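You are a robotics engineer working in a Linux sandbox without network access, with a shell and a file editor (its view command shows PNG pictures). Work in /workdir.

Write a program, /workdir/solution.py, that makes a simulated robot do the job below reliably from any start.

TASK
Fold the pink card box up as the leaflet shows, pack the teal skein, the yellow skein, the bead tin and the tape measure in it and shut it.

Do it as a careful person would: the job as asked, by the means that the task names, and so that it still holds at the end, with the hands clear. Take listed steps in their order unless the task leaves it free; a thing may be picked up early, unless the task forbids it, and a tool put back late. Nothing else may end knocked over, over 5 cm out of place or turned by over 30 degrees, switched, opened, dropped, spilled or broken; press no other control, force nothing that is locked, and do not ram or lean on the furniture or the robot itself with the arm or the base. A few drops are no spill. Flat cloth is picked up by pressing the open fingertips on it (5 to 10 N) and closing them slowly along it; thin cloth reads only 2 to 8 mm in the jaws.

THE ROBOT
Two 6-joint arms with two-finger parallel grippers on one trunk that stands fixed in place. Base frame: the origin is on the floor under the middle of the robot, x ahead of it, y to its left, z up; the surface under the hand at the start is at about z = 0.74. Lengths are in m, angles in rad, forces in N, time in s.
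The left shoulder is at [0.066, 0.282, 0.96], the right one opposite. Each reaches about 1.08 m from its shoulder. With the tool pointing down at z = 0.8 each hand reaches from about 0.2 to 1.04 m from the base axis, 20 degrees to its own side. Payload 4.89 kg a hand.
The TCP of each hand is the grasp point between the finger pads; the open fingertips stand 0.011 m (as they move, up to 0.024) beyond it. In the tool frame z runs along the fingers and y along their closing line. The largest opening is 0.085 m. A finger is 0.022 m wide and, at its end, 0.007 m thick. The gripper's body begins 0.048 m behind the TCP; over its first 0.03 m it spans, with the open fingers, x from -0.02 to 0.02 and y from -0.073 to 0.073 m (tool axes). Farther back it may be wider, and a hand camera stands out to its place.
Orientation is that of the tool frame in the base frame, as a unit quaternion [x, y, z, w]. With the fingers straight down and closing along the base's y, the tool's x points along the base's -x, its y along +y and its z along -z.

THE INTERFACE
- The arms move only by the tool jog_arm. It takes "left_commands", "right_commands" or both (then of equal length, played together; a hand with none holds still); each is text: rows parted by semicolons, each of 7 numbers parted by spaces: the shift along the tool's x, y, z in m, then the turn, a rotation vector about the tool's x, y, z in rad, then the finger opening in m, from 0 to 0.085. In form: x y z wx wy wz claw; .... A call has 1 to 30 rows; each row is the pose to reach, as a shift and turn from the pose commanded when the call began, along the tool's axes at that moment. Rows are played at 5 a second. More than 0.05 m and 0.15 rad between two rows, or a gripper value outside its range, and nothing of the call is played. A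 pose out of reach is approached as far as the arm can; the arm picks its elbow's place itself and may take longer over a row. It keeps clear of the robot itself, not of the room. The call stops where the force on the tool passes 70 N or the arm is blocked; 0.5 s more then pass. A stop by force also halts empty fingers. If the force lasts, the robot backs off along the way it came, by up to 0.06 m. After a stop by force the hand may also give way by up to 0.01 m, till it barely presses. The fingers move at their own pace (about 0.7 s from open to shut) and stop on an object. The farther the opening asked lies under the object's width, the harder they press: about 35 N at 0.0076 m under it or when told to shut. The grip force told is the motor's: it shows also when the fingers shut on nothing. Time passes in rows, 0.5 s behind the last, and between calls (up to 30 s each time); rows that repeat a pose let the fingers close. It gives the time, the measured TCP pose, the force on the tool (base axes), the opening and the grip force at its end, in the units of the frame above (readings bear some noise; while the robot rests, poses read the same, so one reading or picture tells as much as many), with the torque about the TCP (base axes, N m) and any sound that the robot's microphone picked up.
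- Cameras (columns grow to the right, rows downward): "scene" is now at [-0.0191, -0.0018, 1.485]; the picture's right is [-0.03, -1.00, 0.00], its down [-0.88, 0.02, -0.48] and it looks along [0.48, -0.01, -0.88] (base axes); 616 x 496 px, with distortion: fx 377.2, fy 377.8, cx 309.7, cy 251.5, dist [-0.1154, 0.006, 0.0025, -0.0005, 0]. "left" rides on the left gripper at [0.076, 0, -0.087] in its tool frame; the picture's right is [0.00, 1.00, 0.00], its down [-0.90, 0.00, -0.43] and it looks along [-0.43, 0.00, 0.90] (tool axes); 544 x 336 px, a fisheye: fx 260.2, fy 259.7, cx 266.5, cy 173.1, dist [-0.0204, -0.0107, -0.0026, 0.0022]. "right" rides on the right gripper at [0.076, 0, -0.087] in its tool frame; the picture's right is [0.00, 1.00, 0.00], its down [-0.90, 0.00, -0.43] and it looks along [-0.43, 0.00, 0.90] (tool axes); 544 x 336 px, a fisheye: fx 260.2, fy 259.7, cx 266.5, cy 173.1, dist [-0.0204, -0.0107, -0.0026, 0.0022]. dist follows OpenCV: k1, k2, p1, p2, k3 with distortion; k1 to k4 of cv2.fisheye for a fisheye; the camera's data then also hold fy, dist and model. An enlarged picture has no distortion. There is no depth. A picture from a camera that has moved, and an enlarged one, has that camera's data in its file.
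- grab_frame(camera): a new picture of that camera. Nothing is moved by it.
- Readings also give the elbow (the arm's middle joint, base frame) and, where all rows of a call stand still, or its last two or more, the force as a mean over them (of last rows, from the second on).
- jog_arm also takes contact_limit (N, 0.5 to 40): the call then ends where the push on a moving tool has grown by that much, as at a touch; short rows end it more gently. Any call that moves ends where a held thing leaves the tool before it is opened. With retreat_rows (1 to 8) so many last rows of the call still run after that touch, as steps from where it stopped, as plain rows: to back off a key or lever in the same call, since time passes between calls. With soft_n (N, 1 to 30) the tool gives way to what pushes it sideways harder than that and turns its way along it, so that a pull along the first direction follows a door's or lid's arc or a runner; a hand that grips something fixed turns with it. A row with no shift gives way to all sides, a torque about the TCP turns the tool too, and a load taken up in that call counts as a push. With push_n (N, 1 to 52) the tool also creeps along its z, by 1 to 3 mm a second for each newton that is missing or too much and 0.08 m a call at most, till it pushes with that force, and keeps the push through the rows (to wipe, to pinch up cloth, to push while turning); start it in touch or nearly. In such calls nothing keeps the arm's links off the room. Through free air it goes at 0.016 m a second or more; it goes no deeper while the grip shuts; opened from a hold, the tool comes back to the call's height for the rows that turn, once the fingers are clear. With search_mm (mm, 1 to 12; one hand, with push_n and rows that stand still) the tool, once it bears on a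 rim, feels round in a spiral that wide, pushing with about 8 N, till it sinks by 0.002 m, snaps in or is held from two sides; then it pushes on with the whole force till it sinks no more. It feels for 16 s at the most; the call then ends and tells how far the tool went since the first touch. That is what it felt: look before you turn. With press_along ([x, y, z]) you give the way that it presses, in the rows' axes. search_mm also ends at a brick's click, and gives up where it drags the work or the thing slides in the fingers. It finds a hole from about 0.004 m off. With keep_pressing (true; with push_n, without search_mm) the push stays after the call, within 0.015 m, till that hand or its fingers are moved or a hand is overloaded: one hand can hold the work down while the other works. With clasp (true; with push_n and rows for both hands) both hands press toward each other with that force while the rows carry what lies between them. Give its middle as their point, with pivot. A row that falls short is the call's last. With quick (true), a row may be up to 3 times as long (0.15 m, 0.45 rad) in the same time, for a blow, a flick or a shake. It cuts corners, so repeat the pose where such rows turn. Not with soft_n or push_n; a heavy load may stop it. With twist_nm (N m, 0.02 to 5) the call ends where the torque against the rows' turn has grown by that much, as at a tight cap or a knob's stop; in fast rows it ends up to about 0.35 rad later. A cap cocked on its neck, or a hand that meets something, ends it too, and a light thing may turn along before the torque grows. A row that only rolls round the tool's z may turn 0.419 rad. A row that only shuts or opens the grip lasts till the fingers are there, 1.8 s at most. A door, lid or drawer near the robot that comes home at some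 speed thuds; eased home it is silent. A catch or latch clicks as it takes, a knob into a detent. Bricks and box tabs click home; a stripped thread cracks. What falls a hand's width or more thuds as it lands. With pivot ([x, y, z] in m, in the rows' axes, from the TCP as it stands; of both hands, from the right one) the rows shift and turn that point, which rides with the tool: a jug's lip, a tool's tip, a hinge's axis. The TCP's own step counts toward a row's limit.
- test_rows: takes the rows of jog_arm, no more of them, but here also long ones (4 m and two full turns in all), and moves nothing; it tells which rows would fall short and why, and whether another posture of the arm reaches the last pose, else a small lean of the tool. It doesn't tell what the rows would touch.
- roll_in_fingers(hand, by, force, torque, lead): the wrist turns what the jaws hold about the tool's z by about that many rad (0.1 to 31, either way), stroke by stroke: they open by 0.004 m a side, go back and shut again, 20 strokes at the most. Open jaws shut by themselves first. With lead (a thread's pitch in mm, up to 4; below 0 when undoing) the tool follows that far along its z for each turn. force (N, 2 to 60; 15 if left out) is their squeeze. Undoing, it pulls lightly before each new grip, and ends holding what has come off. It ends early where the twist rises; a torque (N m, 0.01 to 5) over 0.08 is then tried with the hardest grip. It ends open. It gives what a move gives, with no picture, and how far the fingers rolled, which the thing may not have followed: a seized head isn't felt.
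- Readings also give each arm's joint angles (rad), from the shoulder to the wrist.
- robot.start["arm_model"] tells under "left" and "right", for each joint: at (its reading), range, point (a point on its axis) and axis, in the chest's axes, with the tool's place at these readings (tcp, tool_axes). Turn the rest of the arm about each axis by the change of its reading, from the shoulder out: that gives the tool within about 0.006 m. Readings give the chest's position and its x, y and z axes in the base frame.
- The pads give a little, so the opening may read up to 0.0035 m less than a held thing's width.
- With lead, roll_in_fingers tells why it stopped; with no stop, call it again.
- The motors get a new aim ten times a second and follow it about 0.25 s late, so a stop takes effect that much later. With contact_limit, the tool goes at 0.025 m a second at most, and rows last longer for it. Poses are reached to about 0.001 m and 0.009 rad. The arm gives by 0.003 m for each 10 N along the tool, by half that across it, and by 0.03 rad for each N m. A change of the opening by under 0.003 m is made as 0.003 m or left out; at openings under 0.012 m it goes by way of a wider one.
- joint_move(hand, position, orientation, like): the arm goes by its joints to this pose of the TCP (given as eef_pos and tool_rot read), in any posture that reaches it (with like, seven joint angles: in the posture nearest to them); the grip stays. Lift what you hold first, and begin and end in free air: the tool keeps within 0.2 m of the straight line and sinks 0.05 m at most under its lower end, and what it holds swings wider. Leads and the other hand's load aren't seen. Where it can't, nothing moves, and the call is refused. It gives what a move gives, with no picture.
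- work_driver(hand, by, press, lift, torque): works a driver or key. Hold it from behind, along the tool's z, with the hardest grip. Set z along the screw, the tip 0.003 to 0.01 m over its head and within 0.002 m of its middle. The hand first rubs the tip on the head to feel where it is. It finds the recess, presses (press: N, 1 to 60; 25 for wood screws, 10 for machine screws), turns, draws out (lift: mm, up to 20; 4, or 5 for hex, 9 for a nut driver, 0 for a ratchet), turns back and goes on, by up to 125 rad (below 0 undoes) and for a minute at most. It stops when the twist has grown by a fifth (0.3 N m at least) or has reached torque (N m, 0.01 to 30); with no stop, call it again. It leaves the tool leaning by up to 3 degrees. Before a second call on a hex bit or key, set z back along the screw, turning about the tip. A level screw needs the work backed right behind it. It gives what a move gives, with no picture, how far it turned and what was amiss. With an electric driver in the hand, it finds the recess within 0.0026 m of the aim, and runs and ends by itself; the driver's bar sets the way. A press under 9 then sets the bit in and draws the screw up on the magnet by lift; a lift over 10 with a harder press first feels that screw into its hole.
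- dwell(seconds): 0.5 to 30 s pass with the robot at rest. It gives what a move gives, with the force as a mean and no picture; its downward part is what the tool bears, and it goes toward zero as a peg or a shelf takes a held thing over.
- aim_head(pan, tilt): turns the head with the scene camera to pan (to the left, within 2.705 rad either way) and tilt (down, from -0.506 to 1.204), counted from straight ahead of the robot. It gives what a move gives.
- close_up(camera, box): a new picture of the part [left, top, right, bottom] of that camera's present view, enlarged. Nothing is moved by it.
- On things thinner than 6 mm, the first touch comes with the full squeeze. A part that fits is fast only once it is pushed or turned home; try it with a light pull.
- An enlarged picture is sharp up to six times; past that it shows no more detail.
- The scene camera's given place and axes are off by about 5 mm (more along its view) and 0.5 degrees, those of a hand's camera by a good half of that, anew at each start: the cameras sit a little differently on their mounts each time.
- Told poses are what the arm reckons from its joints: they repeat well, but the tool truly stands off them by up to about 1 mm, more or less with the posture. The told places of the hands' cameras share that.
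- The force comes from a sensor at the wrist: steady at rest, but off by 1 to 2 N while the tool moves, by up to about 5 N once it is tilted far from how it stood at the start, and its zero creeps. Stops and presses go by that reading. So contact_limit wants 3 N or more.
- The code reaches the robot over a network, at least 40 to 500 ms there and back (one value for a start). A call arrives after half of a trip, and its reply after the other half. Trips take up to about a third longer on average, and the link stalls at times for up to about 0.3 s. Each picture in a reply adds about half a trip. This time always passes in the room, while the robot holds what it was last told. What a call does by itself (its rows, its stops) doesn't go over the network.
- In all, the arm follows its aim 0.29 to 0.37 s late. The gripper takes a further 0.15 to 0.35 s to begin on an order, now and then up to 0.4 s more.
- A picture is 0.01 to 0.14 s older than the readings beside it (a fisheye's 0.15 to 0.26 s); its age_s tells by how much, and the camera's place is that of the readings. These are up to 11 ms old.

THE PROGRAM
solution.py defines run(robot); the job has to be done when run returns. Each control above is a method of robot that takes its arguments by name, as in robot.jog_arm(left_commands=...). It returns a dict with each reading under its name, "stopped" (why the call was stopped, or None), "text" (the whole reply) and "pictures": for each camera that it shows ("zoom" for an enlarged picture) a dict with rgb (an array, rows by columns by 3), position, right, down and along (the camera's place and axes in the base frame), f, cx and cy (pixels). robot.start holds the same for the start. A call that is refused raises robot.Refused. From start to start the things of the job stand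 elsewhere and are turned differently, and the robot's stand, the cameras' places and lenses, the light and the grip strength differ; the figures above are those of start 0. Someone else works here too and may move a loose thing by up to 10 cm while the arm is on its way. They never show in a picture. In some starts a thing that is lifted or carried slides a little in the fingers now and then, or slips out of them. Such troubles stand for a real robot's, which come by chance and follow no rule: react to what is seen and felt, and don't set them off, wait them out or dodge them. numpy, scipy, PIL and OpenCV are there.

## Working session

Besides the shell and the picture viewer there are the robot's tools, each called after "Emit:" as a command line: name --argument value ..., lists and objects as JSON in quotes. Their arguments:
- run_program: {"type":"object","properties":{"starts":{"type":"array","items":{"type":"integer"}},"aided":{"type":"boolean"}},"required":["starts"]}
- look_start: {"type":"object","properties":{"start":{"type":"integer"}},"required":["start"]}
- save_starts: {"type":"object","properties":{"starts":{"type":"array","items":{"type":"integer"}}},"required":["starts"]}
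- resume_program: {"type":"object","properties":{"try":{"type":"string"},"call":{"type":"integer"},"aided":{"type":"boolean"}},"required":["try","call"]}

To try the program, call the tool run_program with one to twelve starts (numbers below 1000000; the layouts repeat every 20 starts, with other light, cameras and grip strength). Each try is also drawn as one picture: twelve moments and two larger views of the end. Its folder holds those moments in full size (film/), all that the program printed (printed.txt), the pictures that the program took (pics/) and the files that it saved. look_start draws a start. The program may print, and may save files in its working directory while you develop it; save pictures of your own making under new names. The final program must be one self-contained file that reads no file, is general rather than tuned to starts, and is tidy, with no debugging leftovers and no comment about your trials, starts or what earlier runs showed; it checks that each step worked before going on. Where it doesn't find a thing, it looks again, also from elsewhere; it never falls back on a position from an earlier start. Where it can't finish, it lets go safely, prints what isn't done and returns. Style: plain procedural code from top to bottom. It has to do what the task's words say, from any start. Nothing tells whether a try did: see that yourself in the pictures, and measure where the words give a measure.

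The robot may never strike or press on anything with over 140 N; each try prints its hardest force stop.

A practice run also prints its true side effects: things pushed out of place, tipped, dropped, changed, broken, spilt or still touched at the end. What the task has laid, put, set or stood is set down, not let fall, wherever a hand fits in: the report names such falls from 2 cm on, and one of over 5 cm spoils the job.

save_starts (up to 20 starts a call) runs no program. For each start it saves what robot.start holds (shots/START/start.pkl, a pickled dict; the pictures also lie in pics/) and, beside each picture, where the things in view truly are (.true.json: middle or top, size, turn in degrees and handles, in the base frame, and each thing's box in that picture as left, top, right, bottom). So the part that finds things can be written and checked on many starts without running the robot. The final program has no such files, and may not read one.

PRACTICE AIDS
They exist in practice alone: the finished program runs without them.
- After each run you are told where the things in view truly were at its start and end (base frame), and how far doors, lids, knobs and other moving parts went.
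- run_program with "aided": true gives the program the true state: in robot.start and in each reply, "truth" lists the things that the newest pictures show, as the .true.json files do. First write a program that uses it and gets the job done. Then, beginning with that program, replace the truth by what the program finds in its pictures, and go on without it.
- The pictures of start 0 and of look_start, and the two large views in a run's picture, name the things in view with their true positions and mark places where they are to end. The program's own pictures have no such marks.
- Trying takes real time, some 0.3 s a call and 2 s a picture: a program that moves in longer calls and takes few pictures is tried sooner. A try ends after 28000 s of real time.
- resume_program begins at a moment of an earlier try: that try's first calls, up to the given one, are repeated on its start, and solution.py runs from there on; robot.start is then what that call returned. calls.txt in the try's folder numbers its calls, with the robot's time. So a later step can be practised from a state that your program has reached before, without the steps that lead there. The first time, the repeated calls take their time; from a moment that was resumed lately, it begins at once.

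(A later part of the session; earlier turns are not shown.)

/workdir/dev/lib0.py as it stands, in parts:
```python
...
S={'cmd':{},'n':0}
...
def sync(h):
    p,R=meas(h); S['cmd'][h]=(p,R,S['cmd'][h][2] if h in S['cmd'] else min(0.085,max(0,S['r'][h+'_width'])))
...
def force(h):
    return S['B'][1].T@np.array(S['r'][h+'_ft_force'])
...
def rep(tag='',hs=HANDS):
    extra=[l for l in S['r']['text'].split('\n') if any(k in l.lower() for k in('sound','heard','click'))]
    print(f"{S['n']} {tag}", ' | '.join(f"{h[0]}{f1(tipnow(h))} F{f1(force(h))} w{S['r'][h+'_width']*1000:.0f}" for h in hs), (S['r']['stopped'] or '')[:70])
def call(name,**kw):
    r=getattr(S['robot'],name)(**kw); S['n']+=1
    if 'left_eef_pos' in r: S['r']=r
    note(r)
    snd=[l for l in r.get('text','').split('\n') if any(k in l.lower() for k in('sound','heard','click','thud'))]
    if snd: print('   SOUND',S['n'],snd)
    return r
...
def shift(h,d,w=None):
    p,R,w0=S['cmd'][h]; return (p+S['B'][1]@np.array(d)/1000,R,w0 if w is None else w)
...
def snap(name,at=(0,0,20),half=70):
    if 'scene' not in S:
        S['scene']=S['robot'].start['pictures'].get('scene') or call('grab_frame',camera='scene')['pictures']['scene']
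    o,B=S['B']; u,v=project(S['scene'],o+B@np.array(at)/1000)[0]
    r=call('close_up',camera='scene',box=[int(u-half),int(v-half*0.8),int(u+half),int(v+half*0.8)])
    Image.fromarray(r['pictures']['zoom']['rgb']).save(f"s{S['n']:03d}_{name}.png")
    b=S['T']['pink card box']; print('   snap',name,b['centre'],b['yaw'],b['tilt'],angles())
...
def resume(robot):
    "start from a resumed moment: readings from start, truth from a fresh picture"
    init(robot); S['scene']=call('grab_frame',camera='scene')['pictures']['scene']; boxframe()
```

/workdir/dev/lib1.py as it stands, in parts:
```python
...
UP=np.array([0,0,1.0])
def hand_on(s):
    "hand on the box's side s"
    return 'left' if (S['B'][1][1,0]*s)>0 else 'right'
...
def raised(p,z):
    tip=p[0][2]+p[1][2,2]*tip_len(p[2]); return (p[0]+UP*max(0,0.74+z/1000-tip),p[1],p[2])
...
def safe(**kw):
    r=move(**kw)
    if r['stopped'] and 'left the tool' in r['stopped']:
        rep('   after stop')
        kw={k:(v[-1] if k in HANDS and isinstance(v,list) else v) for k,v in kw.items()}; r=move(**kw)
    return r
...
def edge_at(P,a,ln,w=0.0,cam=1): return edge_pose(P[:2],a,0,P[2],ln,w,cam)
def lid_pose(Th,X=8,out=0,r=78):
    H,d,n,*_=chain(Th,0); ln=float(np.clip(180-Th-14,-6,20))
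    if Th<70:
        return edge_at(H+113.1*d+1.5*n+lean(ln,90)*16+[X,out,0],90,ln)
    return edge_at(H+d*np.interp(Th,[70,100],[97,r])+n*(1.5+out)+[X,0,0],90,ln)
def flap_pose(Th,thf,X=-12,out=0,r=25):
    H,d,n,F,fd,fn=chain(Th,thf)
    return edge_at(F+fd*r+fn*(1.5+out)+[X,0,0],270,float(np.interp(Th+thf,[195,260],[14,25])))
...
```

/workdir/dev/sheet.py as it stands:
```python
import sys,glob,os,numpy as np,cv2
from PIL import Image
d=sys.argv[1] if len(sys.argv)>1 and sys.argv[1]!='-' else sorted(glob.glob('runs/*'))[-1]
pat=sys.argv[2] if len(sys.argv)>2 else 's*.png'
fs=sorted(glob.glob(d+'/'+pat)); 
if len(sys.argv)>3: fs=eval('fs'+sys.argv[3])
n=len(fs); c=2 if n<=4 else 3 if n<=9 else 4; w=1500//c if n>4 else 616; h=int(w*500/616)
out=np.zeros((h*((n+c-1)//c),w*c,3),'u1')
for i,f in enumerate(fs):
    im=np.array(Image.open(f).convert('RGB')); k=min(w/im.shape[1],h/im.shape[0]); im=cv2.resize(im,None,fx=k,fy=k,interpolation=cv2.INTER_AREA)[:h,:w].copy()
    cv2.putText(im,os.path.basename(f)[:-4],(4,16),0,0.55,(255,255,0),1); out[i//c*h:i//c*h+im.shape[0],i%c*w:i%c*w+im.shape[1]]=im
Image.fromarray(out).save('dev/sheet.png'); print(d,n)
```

```bash
cd /workdir; cat > dev/e22.py <<'E'
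def run(robot):
    resume(robot); S['cut']=300
    A,B=hand_on(1),hand_on(-1)
    def st(t): rep(t); snap(t,(0,10,60),70)
    S['cmd'][A]=lid_pose(140)
    f0=flap_pose(140,56,out=18)
    up=shift(B,(0,-22,14)); 
    safe(**{B:[shift(B,(0,-4,8)),up,raised(up,135),f0]},step=0.02); sync(B); st('over')
    safe(**{B:[flap_pose(140,p) for p in (54,65,75,85)]},step=0.006); st('85')
    safe(**{B:[flap_pose(t,p) for t,p in ((143,93),(147,100),(151,105))],A:[lid_pose(t) for t in (143,147,151)]},step=0.006); st('151')
    safe(**{B:[flap_pose(t,106) for t in (155,159,163)],A:[lid_pose(t) for t in (155,159,163)]},step=0.006); st('163')
    safe(**{B:[shift(B,(0,-20,4)),shift(B,(-80,-80,40))]},step=0.02); st('away')
    safe(**{A:[lid_pose(t) for t in np.linspace(163,181,6)]},step=0.006); st('shut')
    call('dwell',seconds=4)
    safe(**{A:lid_pose(181,out=12)},step=0.003); st('off')
    safe(**{A:lid_pose(181,out=90)},step=0.02)
    call('dwell',seconds=20); st('later')
E
dev/mk e22
```

```text
(no output)
```

Emit:
resume_program --try "032_start6" --call 255 --aided true

```text
start 6: the program ran to its end; ended at 559 s after 19 calls; force stops 0; side effects: kit box flap is still touched; picture: runs/033_start6/film.png
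truly, at the start (base frame, m): pink card box middle [0.526, 0.064, 0.741], turned -97.0 degrees; skein middle [0.577, 0.389, 0.757], turned -176.0 degrees; pink card box inside top [0.528, 0.064, 0.743], turned -97.0 degrees; skein middle [0.576, 0.309, 0.757], turned 175.0 degrees; bead tin middle [0.589, -0.173, 0.756], turned -42.0 degrees; tape measure middle [0.527, -0.229, 0.754], turned -20.0 degrees; skein board middle [0.577, 0.349, 0.743], turned 179.0 degrees; notions board middle [0.557, -0.201, 0.743], turned -50.0 degrees; pink card box right back ear middle [0.598, -0.051, 0.741], turned to 0.0 degrees (shut 90.0, open 0.0); pink card box right lid wing middle [0.682, -0.05, 0.741], turned to 0.0 degrees (shut 90.0, open 0.0); pink card box right side middle [0.513, -0.041, 0.741], turned to -0.0 degrees (shut 90.0, open 0.0); pink card box left side middle [0.539, 0.169, 0.741], turned to -0.0 degrees (shut 90.0, open 0.0); pink card box left front ear middle [0.452, 0.18, 0.741], turned to -0.0 degrees (shut 90.0, open 0.0); pink card box left back ear middle [0.623, 0.159, 0.741], turned to 0.0 degrees (shut 90.0, open 0.0); pink card box right front ear middle [0.426, -0.03, 0.741], turned to -0.0 degrees (shut 90.0, open 0.0); pink card box back wall middle [0.611, 0.054, 0.741], turned to -0.0 degrees (shut 90.0, open 0.0)
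truly, at the end (base frame, m): pink card box middle [0.529, 0.068, 0.741], turned -98.0 degrees; skein middle [0.528, 0.019, 0.754], turned 172.0 degrees; pink card box inside top [0.531, 0.068, 0.743], turned -98.0 degrees; skein middle [0.541, 0.116, 0.754], turned 172.0 degrees; bead tin middle [0.56, 0.064, 0.753], turned -49.0 degrees; tape measure middle [0.511, 0.072, 0.751], turned -8.0 degrees; pink card box lid flap middle [0.505, 0.072, 0.876], turned to 24.4 degrees (shut 90.0, open 0.0); pink card box lid middle [0.562, 0.063, 0.829], turned to 58.4 degrees (shut 90.0, open 0.0); pink card box right lid wing middle [0.537, -0.011, 0.818], turned to 89.3 degrees (shut 90.0, open 0.0); pink card box wall top middle [0.471, 0.077, 0.79], turned to 87.7 degrees (shut 90.0, open 0.0); pink card box left lid wing middle [0.559, 0.14, 0.818], turned to 96.2 degrees (shut 90.0, open 0.0); pink card box inner wall middle [0.475, 0.076, 0.766], turned to 91.4 degrees (shut 90.0, open 0.0); pink card box front wall middle [0.468, 0.077, 0.766], turned to 89.4 degrees (shut 90.0, open 0.0); pink card box right front ear middle [0.463, 0.025, 0.766], turned to 89.6 degrees (shut 90.0, open 0.0); pink card box right side middle [0.517, -0.013, 0.766], turned to 89.1 degrees (shut 90.0, open 0.0); pink card box back wall middle [0.596, 0.058, 0.765], turned to 76.0 degrees (shut 90.0, open 0.0)
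truly, parts that move: pink card box right back ear turns from 90 (shut) to 0 (open) degrees: 0 at the start, 0 to 90.1 on the way, 88.5 at the end; pink card box right lid wing turns from 90 (shut) to 0 (open) degrees: 0 at the start, 0 to 91.7 on the way, 89.3 at the end; pink card box right side turns from 90 (shut) to 0 (open) degrees: -0 at the start, -0 to 89.7 on the way, 89.1 at the end; pink card box left side turns from 90 (shut) to 0 (open) degrees: -0 at the start, -0 to 89.7 on the way, 89.1 at the end; pink card box left front ear turns from 90 (shut) to 0 (open) degrees: -0 at the start, -0 to -0 on the way, -0 at the end; pink card box left back ear turns from 90 (shut) to 0 (open) degrees: 0 at the start, 0 to 90.1 on the way, 89.4 at the end; pink card box right front ear turns from 90 (shut) to 0 (open) degrees: -0 at the start, -0 to 89.6 on the way, 89.6 at the end; pink card box back wall turns from 90 (shut) to 0 (open) degrees: -0 at the start, -0.1 to 90.5 on the way, 76 at the end
2 over l(-12.7 -63.7 127.9) F(-0.7 -0.6 -0.8) w0 | r(7.8 13.2 96.4) F(-0.4 0.2 1.4) w0 
   snap over [0.52, 0.07, 0.741] -98.0 0 front 89.4 top 87.7 inner 91.4 sides 89.1 89.1 fears ? ? bears 90.0 90.0 back 90.5 lid 49.1 flap 44.9 wings 96.4 89.3
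4 85 l(-11.3 -55.4 101.7) F(-0.3 -1.4 1.1) w0 | r(7.8 12.9 96.0) F(-0.6 -0.1 -0.3) w0 
   snap 85 [0.521, 0.07, 0.741] -98.0 0 front 89.4 top 87.7 inner 91.4 sides 89.1 89.1 fears ? 89.6 bears 89.4 89.4 back 87.1 lid 54.5 flap 78.4 wings 96.4 89.3
6 151 l(-11.7 -55.8 75.0) F(-1.5 -2.1 0.1) w0 | r(7.5 4.9 85.2) F(-0.5 0.8 -0.1) w0 
   snap 151 [0.526, 0.069, 0.741] -98.0 0 front 89.4 top 87.7 inner 91.4 sides 89.1 89.1 fears ? 89.6 bears 89.4 89.3 back 85.9 lid 68.1 flap 82.3 wings 96.4 89.3
8 163 l(-11.0 -60.8 55.9) F(-0.1 -6.4 8.9) w0 | r(7.9 0.4 76.5) F(2.0 3.2 8.4) w0 
   snap 163 [0.529, 0.068, 0.741] -98.0 0 front 89.4 top 87.7 inner 91.4 sides 89.1 89.1 fears ? 89.6 bears 89.4 89.2 back 85.5 lid 76.8 flap 74.7 wings 96.3 89.3
10 away l(-91.3 -139.1 92.1) F(-0.6 -0.8 -1.0) w0 | r(8.0 -1.7 72.5) F(-0.3 -0.0 0.5) w0 
   snap away [0.529, 0.068, 0.741] -98.0 0 front 89.4 top 87.7 inner 91.4 sides 89.1 89.1 fears ? 89.6 bears 89.4 89.4 back 87.4 lid 78.1 flap 56.6 wings 96.2 89.3
12 shut l(-91.2 -139.0 92.3) F(-0.3 -0.5 -0.9) w0 | r(7.6 -3.8 54.4) F(0.5 1.6 9.3) w0 
   snap shut [0.529, 0.068, 0.741] -98.0 0 front 89.4 top 87.7 inner 91.4 sides 89.1 89.1 fears ? 89.6 bears 89.4 89.5 back 88.5 lid 89.6 flap 4.8 wings 96.2 89.3
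15 off l(-91.3 -139.0 92.2) F(-0.6 -0.6 -0.8) w0 | r(8.1 -5.5 61.8) F(-0.4 0.1 -0.7) w0 
   snap off [0.529, 0.068, 0.741] -98.0 0 front 89.4 top 87.7 inner 91.4 sides 89.1 89.1 fears ? 89.6 bears 89.4 89.6 back 89.6 lid 84.1 flap 20.9 wings 96.2 89.3
18 later l(-91.3 -139.0 92.2) F(-0.5 -0.6 -0.6) w0 | r(7.6 -7.2 139.4) F(-0.8 0.1 -0.9) w0 
   snap later [0.529, 0.068, 0.741] -98.0 0 front 89.4 top 87.7 inner 91.4 sides 89.1 89.1 fears ? 89.6 bears 89.4 88.5 back 76.0 lid 58.4 flap 24.4 wings 96.2 89.3
```

```bash
cd /workdir; cat > dev/e23.py <<'E'
def run(robot):
    resume(robot); S['cut']=300
    A,B=hand_on(1),hand_on(-1)
    def st(t): rep(t); snap(t,(0,10,60),70)
    S['cmd'][A]=lid_pose(140)
    f0=flap_pose(140,56,out=18)
    up=shift(B,(0,-45,12)); 
    safe(**{B:[shift(B,(0,-4,6)),up,raised(up,140),f0]},step=0.02); sync(B)
    safe(**{B:[flap_pose(140,56),flap_pose(142,62)]},step=0.006); st('took')
    stop=lambda Y,z=40:edge_at((0,Y,z),90,15,0.05)
    safe(**{A:[lid_pose(140,out=15),stop(78,95),stop(76)]},step=0.02); st('behind')
    safe(**{A:stop(62)},step=0.005); st('stop')
    S['B']=(S['B'][0]+S['B'][1]@[0,-0.001,0],S['B'][1])
    safe(**{B:[flap_pose(t,p) for t,p in ((143,72),(145,84),(148,96),(152,105))]},step=0.006); st('152')
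    safe(**{B:[flap_pose(t,106) for t in (155,159,163)]},step=0.006); st('163')
    safe(**{A:[stop(76),stop(76,90),lid_pose(163,out=15),lid_pose(163)]},step=0.02); st('on')
    safe(**{B:[shift(B,(0,-20,4)),shift(B,(-80,-80,40))]},step=0.02); st('away')
    safe(**{A:[lid_pose(t) for t in np.linspace(163,181,6)]},step=0.006); st('shut')
    call('dwell',seconds=4)
    safe(**{A:lid_pose(181,out=12)},step=0.003); st('off')
    safe(**{A:lid_pose(181,out=90)},step=0.02)
    call('dwell',seconds=20); st('later')
E
sed -i 's/^def angles(): return short().*/def angles(): return short().replace("None","?")[S.get("from",0):S.get("cut",200)]/' dev/lib1.py
sed -i "s/S\['cut'\]=300/S['cut']=300; S['from']=70/" dev/e23.py
dev/mk e23
```

```text
(no output)
```

Emit:
resume_program --try "032_start6" --call 255 --aided true

```text
start 6: the program ran to its end; ended at 568 s after 25 calls; force stops 0; side effects: kit box flap is still touched; picture: runs/034_start6/film.png
truly, at the start (base frame, m): pink card box middle [0.526, 0.064, 0.741], turned -97.0 degrees; skein middle [0.577, 0.389, 0.757], turned -176.0 degrees; pink card box inside top [0.528, 0.064, 0.743], turned -97.0 degrees; skein middle [0.576, 0.309, 0.757], turned 175.0 degrees; bead tin middle [0.589, -0.173, 0.756], turned -42.0 degrees; tape measure middle [0.527, -0.229, 0.754], turned -20.0 degrees; skein board middle [0.577, 0.349, 0.743], turned 179.0 degrees; notions board middle [0.557, -0.201, 0.743], turned -50.0 degrees; pink card box right back ear middle [0.598, -0.051, 0.741], turned to 0.0 degrees (shut 90.0, open 0.0); pink card box right lid wing middle [0.682, -0.05, 0.741], turned to 0.0 degrees (shut 90.0, open 0.0); pink card box right side middle [0.513, -0.041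, 0.741], turned to -0.0 degrees (shut 90.0, open 0.0); pink card box left side middle [0.539, 0.169, 0.741], turned to -0.0 degrees (shut 90.0, open 0.0); pink card box left front ear middle [0.452, 0.18, 0.741], turned to -0.0 degrees (shut 90.0, open 0.0); pink card box left back ear middle [0.623, 0.159, 0.741], turned to 0.0 degrees (shut 90.0, open 0.0); pink card box right front ear middle [0.426, -0.03, 0.741], turned to -0.0 degrees (shut 90.0, open 0.0); pink card box back wall middle [0.611, 0.054, 0.741], turned to -0.0 degrees (shut 90.0, open 0.0)
truly, at the end (base frame, m): pink card box middle [0.534, 0.067, 0.741], turned -98.0 degrees; skein middle [0.534, 0.018, 0.754], turned 172.0 degrees; pink card box inside top [0.535, 0.067, 0.743], turned -98.0 degrees; skein middle [0.547, 0.115, 0.754], turned 172.0 degrees; bead tin middle [0.565, 0.064, 0.753], turned -49.0 degrees; tape measure middle [0.517, 0.071, 0.751], turned -7.0 degrees; pink card box lid flap middle [0.509, 0.071, 0.875], turned to 24.1 degrees (shut 90.0, open 0.0); pink card box lid middle [0.566, 0.063, 0.828], turned to 58.5 degrees (shut 90.0, open 0.0); pink card box right lid wing middle [0.541, -0.012, 0.818], turned to 89.3 degrees (shut 90.0, open 0.0); pink card box wall top middle [0.476, 0.075, 0.79], turned to 87.7 degrees (shut 90.0, open 0.0); pink card box left lid wing middle [0.562, 0.139, 0.818], turned to 96.2 degrees (shut 90.0, open 0.0); pink card box inner wall middle [0.48, 0.075, 0.766], turned to 91.4 degrees (shut 90.0, open 0.0); pink card box front wall middle [0.473, 0.076, 0.766], turned to 89.4 degrees (shut 90.0, open 0.0); pink card box right front ear middle [0.469, 0.023, 0.766], turned to 89.6 degrees (shut 90.0, open 0.0); pink card box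 right side middle [0.523, -0.014, 0.766], turned to 89.1 degrees (shut 90.0, open 0.0); pink card box back wall middle [0.6, 0.058, 0.765], turned to 76.5 degrees (shut 90.0, open 0.0)
truly, parts that move: pink card box right back ear turns from 90 (shut) to 0 (open) degrees: 0 at the start, 0 to 90.1 on the way, 88.5 at the end; pink card box right lid wing turns from 90 (shut) to 0 (open) degrees: 0 at the start, 0 to 89.3 on the way, 89.3 at the end; pink card box right side turns from 90 (shut) to 0 (open) degrees: -0 at the start, -0 to 89.1 on the way, 89.1 at the end; pink card box left side turns from 90 (shut) to 0 (open) degrees: -0 at the start, -0 to 89.1 on the way, 89.1 at the end; pink card box left front ear turns from 90 (shut) to 0 (open) degrees: -0 at the start, -0 to -0 on the way, -0 at the end; pink card box left back ear turns from 90 (shut) to 0 (open) degrees: 0 at the start, 0 to 90.1 on the way, 88.5 at the end; pink card box right front ear turns from 90 (shut) to 0 (open) degrees: -0 at the start, -0 to 89.6 on the way, 89.6 at the end; pink card box back wall turns from 90 (shut) to 0 (open) degrees: -0 at the start, -0 to 90.5 on the way, 76.5 at the end
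3 took l(-11.8 -61.8 107.2) F(-0.8 -1.0 0.5) w0 | r(7.8 13.0 96.0) F(-0.1 0.1 -0.8) w0 
   snap took [0.52, 0.07, 0.741] -98.0 0 .0 back 90.5 lid 50.9 flap 66.0 wings 96.4 89.3
5 behind l(-11.8 -61.7 107.2) F(-0.3 -0.8 0.7) w0 | r(-0.4 87.1 36.5) F(-0.2 -0.1 -0.4) w50 
   snap behind [0.52, 0.07, 0.741] -98.0 0 .8 back 90.4 lid 50.6 flap 67.2 wings 96.4 89.3
7 stop l(-11.8 -61.7 107.2) F(-0.4 -0.5 0.3) w0 | r(-0.7 73.0 36.7) F(-0.5 0.5 -0.7) w50 
   snap stop [0.52, 0.07, 0.741] -98.0 0 .8 back 90.4 lid 50.6 flap 67.2 wings 96.4 89.3
9 152 l(-11.6 -56.8 73.9) F(-0.8 -3.2 1.2) w0 | r(-0.3 74.7 36.7) F(-0.8 2.6 -1.0) w50 
   snap 152 [0.521, 0.07, 0.741] -97.0 0 .5 back 89.1 lid 63.0 flap 99.0 wings 96.4 89.3
11 163 l(-11.1 -59.0 52.2) F(-0.5 -3.1 0.5) w0 | r(-0.4 74.6 36.8) F(-0.6 2.5 -0.9) w50 
   snap 163 [0.521, 0.07, 0.741] -97.0 0 .5 back 89.3 lid 73.8 flap 101.4 wings 96.4 89.3
13 on l(-11.0 -58.7 51.8) F(-0.4 -1.5 0.1) w0 | r(7.8 -1.3 72.2) F(-0.1 -0.1 -0.1) w0 
   snap on [0.534, 0.067, 0.741] -98.0 0 .3 back 86.6 lid 79.8 flap 65.5 wings 96.3 89.3
15 away l(-91.7 -139.5 92.2) F(-0.7 -1.0 -0.7) w0 | r(7.6 -1.0 72.4) F(0.3 -0.1 0.2) w0 
   snap away [0.534, 0.067, 0.741] -98.0 0 .3 back 87.0 lid 79.3 flap 58.5 wings 96.3 89.3
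17 shut l(-91.5 -139.2 92.5) F(-0.4 -0.6 -0.5) w0 | r(7.6 -3.6 54.6) F(0.4 1.4 10.3) w0 
   snap shut [0.534, 0.067, 0.741] -98.0 0 .4 back 88.2 lid 90.0 flap 3.9 wings 96.3 89.3
20 off l(-91.5 -139.1 92.5) F(-0.4 -0.8 -0.6) w0 | r(8.2 -5.2 62.0) F(-0.8 0.5 -0.3) w0 
   snap off [0.534, 0.067, 0.741] -98.0 0 .5 back 89.3 lid 84.8 flap 20.4 wings 96.3 89.3
22  r(8.4 -6.4 120.2) F(-0.5 0.2 -0.8) w0 stopped in row 4 (right hand): the held thing left the tool; the comma
22    after stop l(-91.5 -139.0 92.4) F(-0.5 -0.6 -0.6) w0 | r(8.4 -6.4 120.2) F(-0.5 0.2 -0.8) w0 stopped in row 4 (right hand): the held thing left the tool; the comma
24 later l(-91.5 -139.0 92.5) F(-0.5 -0.5 -0.5) w0 | r(8.3 -7.0 140.4) F(-0.7 0.4 -0.7) w0 
   snap later [0.534, 0.067, 0.741] -98.0 0  88.5 back 76.5 lid 58.5 flap 24.1 wings 96.2 89.3
```

```bash
cd /workdir; python3 dev/sheet.py - 's*.png' '[3:7]'
```

```text
runs/034_start6 4
```

View /workdir/dev/sheet.png

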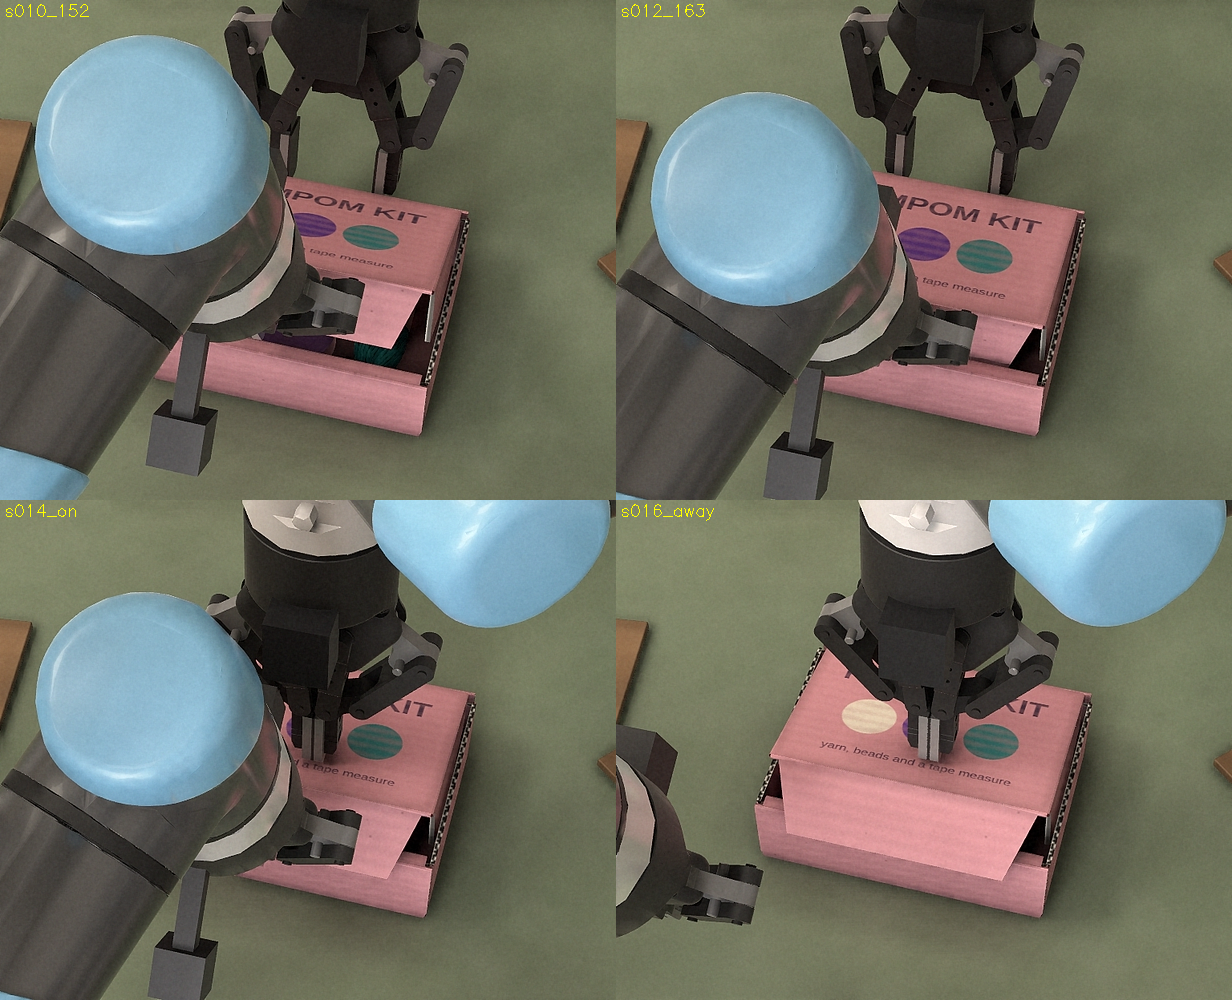

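```bash
cd /workdir; cat > dev/e24.py <<'E'
def run(robot):
    resume(robot); S['cut']=300; S['from']=72
    A,B=hand_on(1),hand_on(-1)
    def st(t): rep(t); snap(t,(0,10,60),70)
    S['cmd'][A]=lid_pose(140)
    f0=flap_pose(140,56,out=18)
    up=shift(B,(0,-45,12)); 
    safe(**{B:[shift(B,(0,-4,6)),up,raised(up,140),f0]},step=0.02); sync(B)
    safe(**{B:[flap_pose(140,56),flap_pose(142,62)]},step=0.006)
    def pin(Th,d):
        p,R,w=lid_pose(Th,r=18); return (p-UP*d/1000,R,w)
    safe(**{A:[lid_pose(140,out=12),pin(141,-12)]},step=0.02)
    safe(**{A:pin(141,3)},step=0.004); st('pin')
    d=3+(7-force(A)[2])/2.6
    path=((143,72),(145,84),(148,96),(152,104))
    safe(**{B:[flap_pose(t,p) for t,p in path],A:[pin(t,d) for t,p in path]},step=0.006); st('152')
    safe(**{B:[flap_pose(t,105) for t in (155,159,163)],A:[pin(t,d) for t in (155,159,163)]},step=0.006); st('163')
    safe(**{B:[shift(B,(0,-20,4)),shift(B,(-80,-80,40))]},step=0.02); st('away')
    safe(**{A:[pin(t,d+2) for t in np.linspace(163,181,6)]},step=0.003); st('shut')
    call('dwell',seconds=4)
    safe(**{A:pin(181,-12)},step=0.003); st('off')
    safe(**{A:pin(181,-90)},step=0.02)
    call('dwell',seconds=20); st('later')
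E
dev/mk e24
```

```text
(no output)
```

Emit:
resume_program --try "032_start6" --call 255 --aided true

```text
start 6: the program ran to its end; ended at 563 s after 20 calls; force stops 0; side effects: none; picture: runs/035_start6/film.png
truly, at the start (base frame, m): pink card box middle [0.526, 0.064, 0.741], turned -97.0 degrees; skein middle [0.577, 0.389, 0.757], turned -176.0 degrees; pink card box inside top [0.528, 0.064, 0.743], turned -97.0 degrees; skein middle [0.576, 0.309, 0.757], turned 175.0 degrees; bead tin middle [0.589, -0.173, 0.756], turned -42.0 degrees; tape measure middle [0.527, -0.229, 0.754], turned -20.0 degrees; skein board middle [0.577, 0.349, 0.743], turned 179.0 degrees; notions board middle [0.557, -0.201, 0.743], turned -50.0 degrees; pink card box right back ear middle [0.598, -0.051, 0.741], turned to 0.0 degrees (shut 90.0, open 0.0); pink card box right lid wing middle [0.682, -0.05, 0.741], turned to 0.0 degrees (shut 90.0, open 0.0); pink card box right side middle [0.513, -0.041, 0.741], turned to -0.0 degrees (shut 90.0, open 0.0); pink card box left side middle [0.539, 0.169, 0.741], turned to -0.0 degrees (shut 90.0, open 0.0); pink card box left front ear middle [0.452, 0.18, 0.741], turned to -0.0 degrees (shut 90.0, open 0.0); pink card box left back ear middle [0.623, 0.159, 0.741], turned to 0.0 degrees (shut 90.0, open 0.0); pink card box right front ear middle [0.426, -0.03, 0.741], turned to -0.0 degrees (shut 90.0, open 0.0); pink card box back wall middle [0.611, 0.054, 0.741], turned to -0.0 degrees (shut 90.0, open 0.0)
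truly, at the end (base frame, m): pink card box middle [0.52, 0.07, 0.741], turned -98.0 degrees; pink card box lid middle [0.525, 0.07, 0.787], turned to 93.0 degrees (shut 90.0, open 0.0); pink card box back wall middle [0.581, 0.062, 0.766], turned to 89.8 degrees (shut 90.0, open 0.0); pink card box wall top middle [0.462, 0.078, 0.79], turned to 87.6 degrees (shut 90.0, open 0.0); pink card box right back ear middle [0.571, 0.008, 0.766], turned to 89.6 degrees (shut 90.0, open 0.0); pink card box left back ear middle [0.585, 0.117, 0.766], turned to 89.6 degrees (shut 90.0, open 0.0); pink card box front wall middle [0.459, 0.078, 0.766], turned to 89.4 degrees (shut 90.0, open 0.0); pink card box inner wall middle [0.466, 0.077, 0.766], turned to 91.6 degrees (shut 90.0, open 0.0); pink card box lid flap middle [0.469, 0.077, 0.764], turned to 87.0 degrees (shut 90.0, open 0.0); pink card box right lid wing middle [0.513, -0.007, 0.769], turned to 89.3 degrees (shut 90.0, open 0.0); pink card box left lid wing middle [0.533, 0.144, 0.769], turned to 96.4 degrees (shut 90.0, open 0.0); pink card box right side middle [0.509, -0.011, 0.766], turned to 89.5 degrees (shut 90.0, open 0.0); pink card box left side middle [0.531, 0.151, 0.766], turned to 89.5 degrees (shut 90.0, open 0.0); skein board middle [0.577, 0.349, 0.743], turned 179.0 degrees; notions board middle [0.557, -0.201, 0.743], turned -50.0 degrees; box leaflet middle [0.915, 0.048, 0.873], turned -81.0 degrees
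truly, parts that move: pink card box right back ear turns from 90 (shut) to 0 (open) degrees: 0 at the start, 0 to 90.2 on the way, 89.6 at the end; pink card box right lid wing turns from 90 (shut) to 0 (open) degrees: 0 at the start, 0 to 89.3 on the way, 89.3 at the end; pink card box right side turns from 90 (shut) to 0 (open) degrees: -0 at the start, -0 to 89.5 on the way, 89.5 at the end; pink card box left side turns from 90 (shut) to 0 (open) degrees: -0 at the start, -0 to 89.5 on the way, 89.5 at the end; pink card box left front ear turns from 90 (shut) to 0 (open) degrees: -0 at the start, -0 to -0 on the way, -0 at the end; pink card box left back ear turns from 90 (shut) to 0 (open) degrees: 0 at the start, 0 to 90.2 on the way, 89.6 at the end; pink card box right front ear turns from 90 (shut) to 0 (open) degrees: -0 at the start, -0 to 89.6 on the way, 89.6 at the end; pink card box back wall turns from 90 (shut) to 0 (open) degrees: -0 at the start, -0 to 90.5 on the way, 89.8 at the end
5 pin l(-11.6 -62.1 107.2) F(-1.0 -0.6 -0.1) w0 | r(7.9 59.8 56.2) F(0.0 0.5 2.8) w0 
   snap pin [0.521, 0.07, 0.741] -98.0 0  back 90.5 lid 50.6 flap 66.0 wings 96.4 89.3
7 152 l(-12.1 -57.2 73.6) F(-0.2 -3.8 0.4) w0 | r(7.9 58.9 54.8) F(0.0 2.1 5.6) w0 
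   snap 152 [0.521, 0.07, 0.741] -98.0 0  back 90.4 lid 61.6 flap 102.7 wings 96.4 89.3
9 163 l(-11.8 -60.3 51.9) F(-1.4 -3.1 -0.4) w0 | r(7.7 58.1 54.2) F(0.9 4.3 7.0) w0 
   snap 163 [0.521, 0.07, 0.741] -98.0 0  back 90.5 lid 72.8 flap 103.7 wings 96.4 89.3
11 away l(-92.0 -139.5 91.5) F(-0.3 -0.5 -1.0) w0 | r(7.6 57.7 54.2) F(1.0 3.3 7.3) w0 
   snap away [0.52, 0.07, 0.741] -98.0 0  back 90.5 lid 72.8 flap 99.3 wings 96.4 89.3
13 shut l(-91.8 -139.4 91.7) F(-0.4 -0.5 -1.2) w0 | r(7.6 56.4 51.2) F(-0.3 1.4 11.9) w0 
   snap shut [0.52, 0.07, 0.741] -98.0 0 0.2 back 90.5 lid 91.8 flap 88.3 wings 96.4 89.3
16 off l(-91.8 -139.2 91.6) F(-0.3 -0.4 -1.1) w0 | r(8.2 54.9 62.9) F(-0.8 0.2 -1.1) w0 
   snap off [0.52, 0.07, 0.741] -98.0 0 9.6 back 89.8 lid 93.0 flap 87.0 wings 96.4 89.3
19 later l(-91.8 -139.2 91.6) F(-0.1 -0.5 -1.0) w0 | r(8.0 54.2 141.1) F(-0.7 0.4 -0.9) w0 
   snap later [0.52, 0.07, 0.741] -98.0 0 9.6 back 89.8 lid 93.0 flap 87.0 wings 96.4 89.3
```

```bash
cd /workdir; python3 dev/sheet.py - 's*.png' '[2:]'; ls runs/035_start6 runs/035_start6/film
```

```text
runs/035_start6 5
runs/035_start6:
calls.txt
film
film.png
pics
printed.txt
s006_pin.png
s008_152.png
s010_163.png
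s012_away.png
s014_shut.png
s017_off.png
s020_later.png
solution.py

runs/035_start6/film:
00_514s.png
01_514s.png
02_514s.png
03_514s.png
04_514s.png
05_514s.png
06_542s.png
07_542s.png
08_542s.png
09_542s.png
10_563s.png
11_563s.png
```

View /workdir/dev/sheet.png

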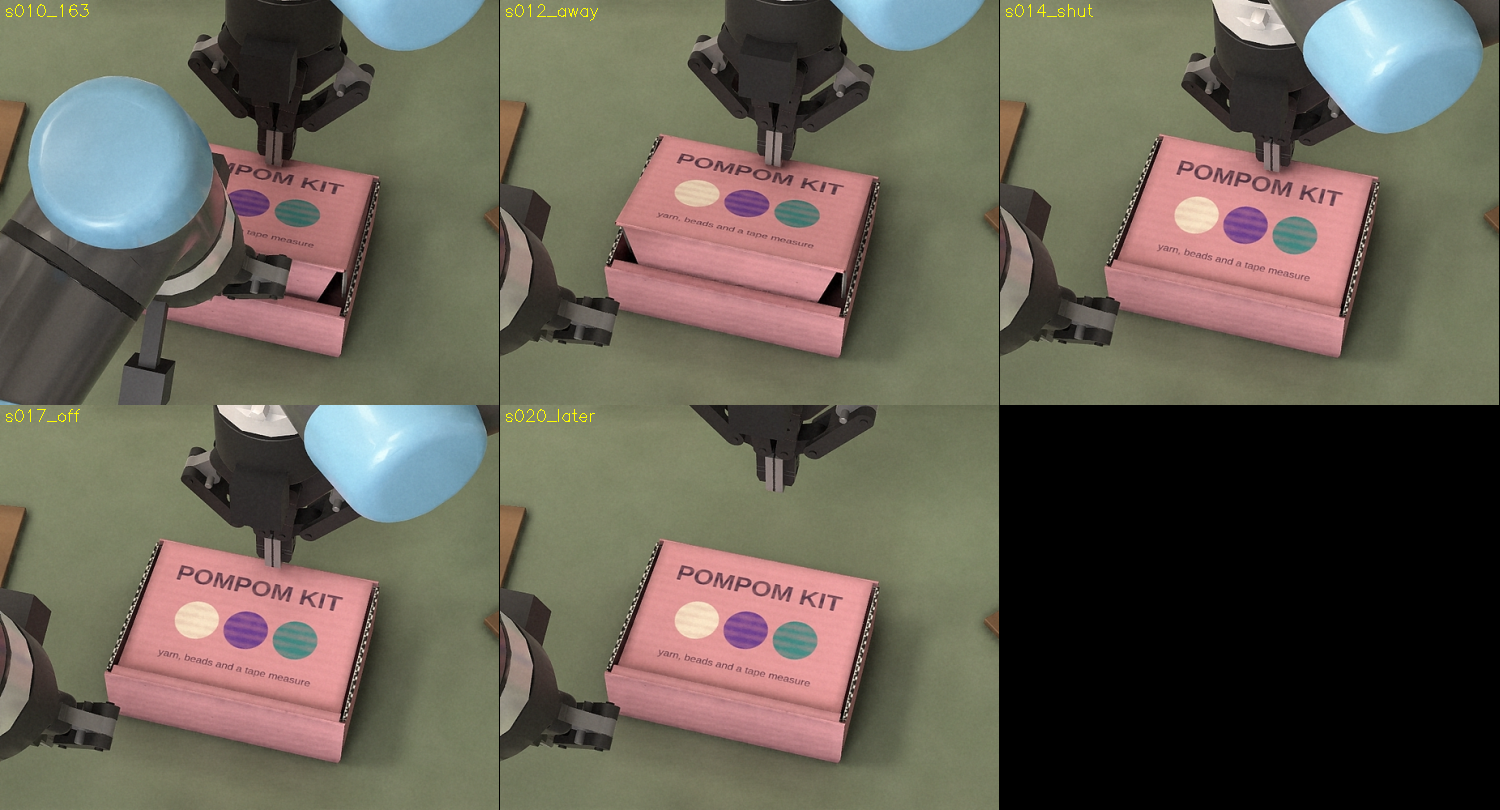

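```bash
cd /workdir; cat dev/top.py; cat dev/lay.py | head -30; python3 - <<'E'
import pickle
s=pickle.load(open('shots/0/start.pkl','rb')); print(s.keys()); print({k:(v if k!='rgb' else v.shape) for k,v in s['pictures']['left'].items()})
E
```

```text
import pickle, numpy as np, json, cv2, sys
sys.path.insert(0,'dev'); from lib0 import project
from PIL import Image
ims=[]
for s in range(20):
    d=pickle.load(open(f'shots/{s}/start.pkl','rb')); pic=d['pictures']['scene']
    k=0.3; xs=np.arange(1.35,0.1,-1/k/1000); ys=np.arange(0.65,-0.65,-1/k/1000)
    gy,gx=np.meshgrid(ys,xs); P=np.c_[gx.ravel(),gy.ravel(),np.full(gx.size,0.74)]
    uv=project(pic,P).reshape(*gx.shape,2).astype('f4')
    im=cv2.remap(pic['rgb'],uv[...,0],uv[...,1],cv2.INTER_LINEAR)
    px=lambda x,y:(int((0.65-y)*1000*k),int((1.35-x)*1000*k))
    for y in(0.42,-0.42): cv2.circle(im,px(0.06,y),int(915*k),(255,255,0),1)
    for x in np.arange(0.2,1.3,0.1): cv2.putText(im,f'{x:.1f}',px(x,0.65),0,0.3,(255,255,255)); cv2.line(im,px(x,0.01),px(x,-0.01),(0,0,255))
    cv2.putText(im,str(s),(340,20),0,0.7,(255,0,0),2); ims.append(im)
Image.fromarray(np.vstack([np.hstack(ims[r*5:r*5+5]) for r in range(4)])).save('dev/top.png')
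import json,glob,numpy as np
for s in range(20):
    T={}
    for f in glob.glob(f'shots/{s}/pics/*.true.json'):
        d=json.load(open(f)); d=d if isinstance(d,list) else d.get('things',d)
        for t in d: T.setdefault(t['name']+str(t.get('centre') if t['name']=='skein' else ''),t)
    g=lambda k:T.get(k,{})
    print(s,*[f"{k[:7]} {g(k).get('centre',['?'])[:2]} {g(k).get('yaw')}" for k in('pink card box','box leaflet','skein board','notions board')])
print(T['box leaflet'])
dict_keys(['stopped', 'text', 'time_s', 'left_eef_pos', 'left_tool_rot', 'left_ft_force', 'left_ft_torque', 'left_width', 'left_grasp_force', 'left_joint angles', 'left_elbow', 'right_eef_pos', 'right_tool_rot', 'right_ft_force', 'right_ft_torque', 'right_width', 'right_grasp_force', 'right_joint angles', 'right_elbow', 'chest position', 'chest axes', 'head pan, tilt', 'pictures', 'arm_model'])
{'position': array([0.5233, 0.3079, 1.0935]), 'right': array([7.e-04, 1.e+00, 1.e-04]), 'down': array([ 9.026e-01, -6.000e-04,  4.305e-01]), 'along': array([ 4.305e-01, -2.000e-04, -9.026e-01]), 'f': 260.2, 'cx': 266.5, 'cy': 173.1, 'fy': 259.7, 'dist': array([-0.0204, -0.0107, -0.0026,  0.0022]), 'model': 'fisheye', 'age_s': 0.226, 'rgb': (336, 544, 3)}
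```

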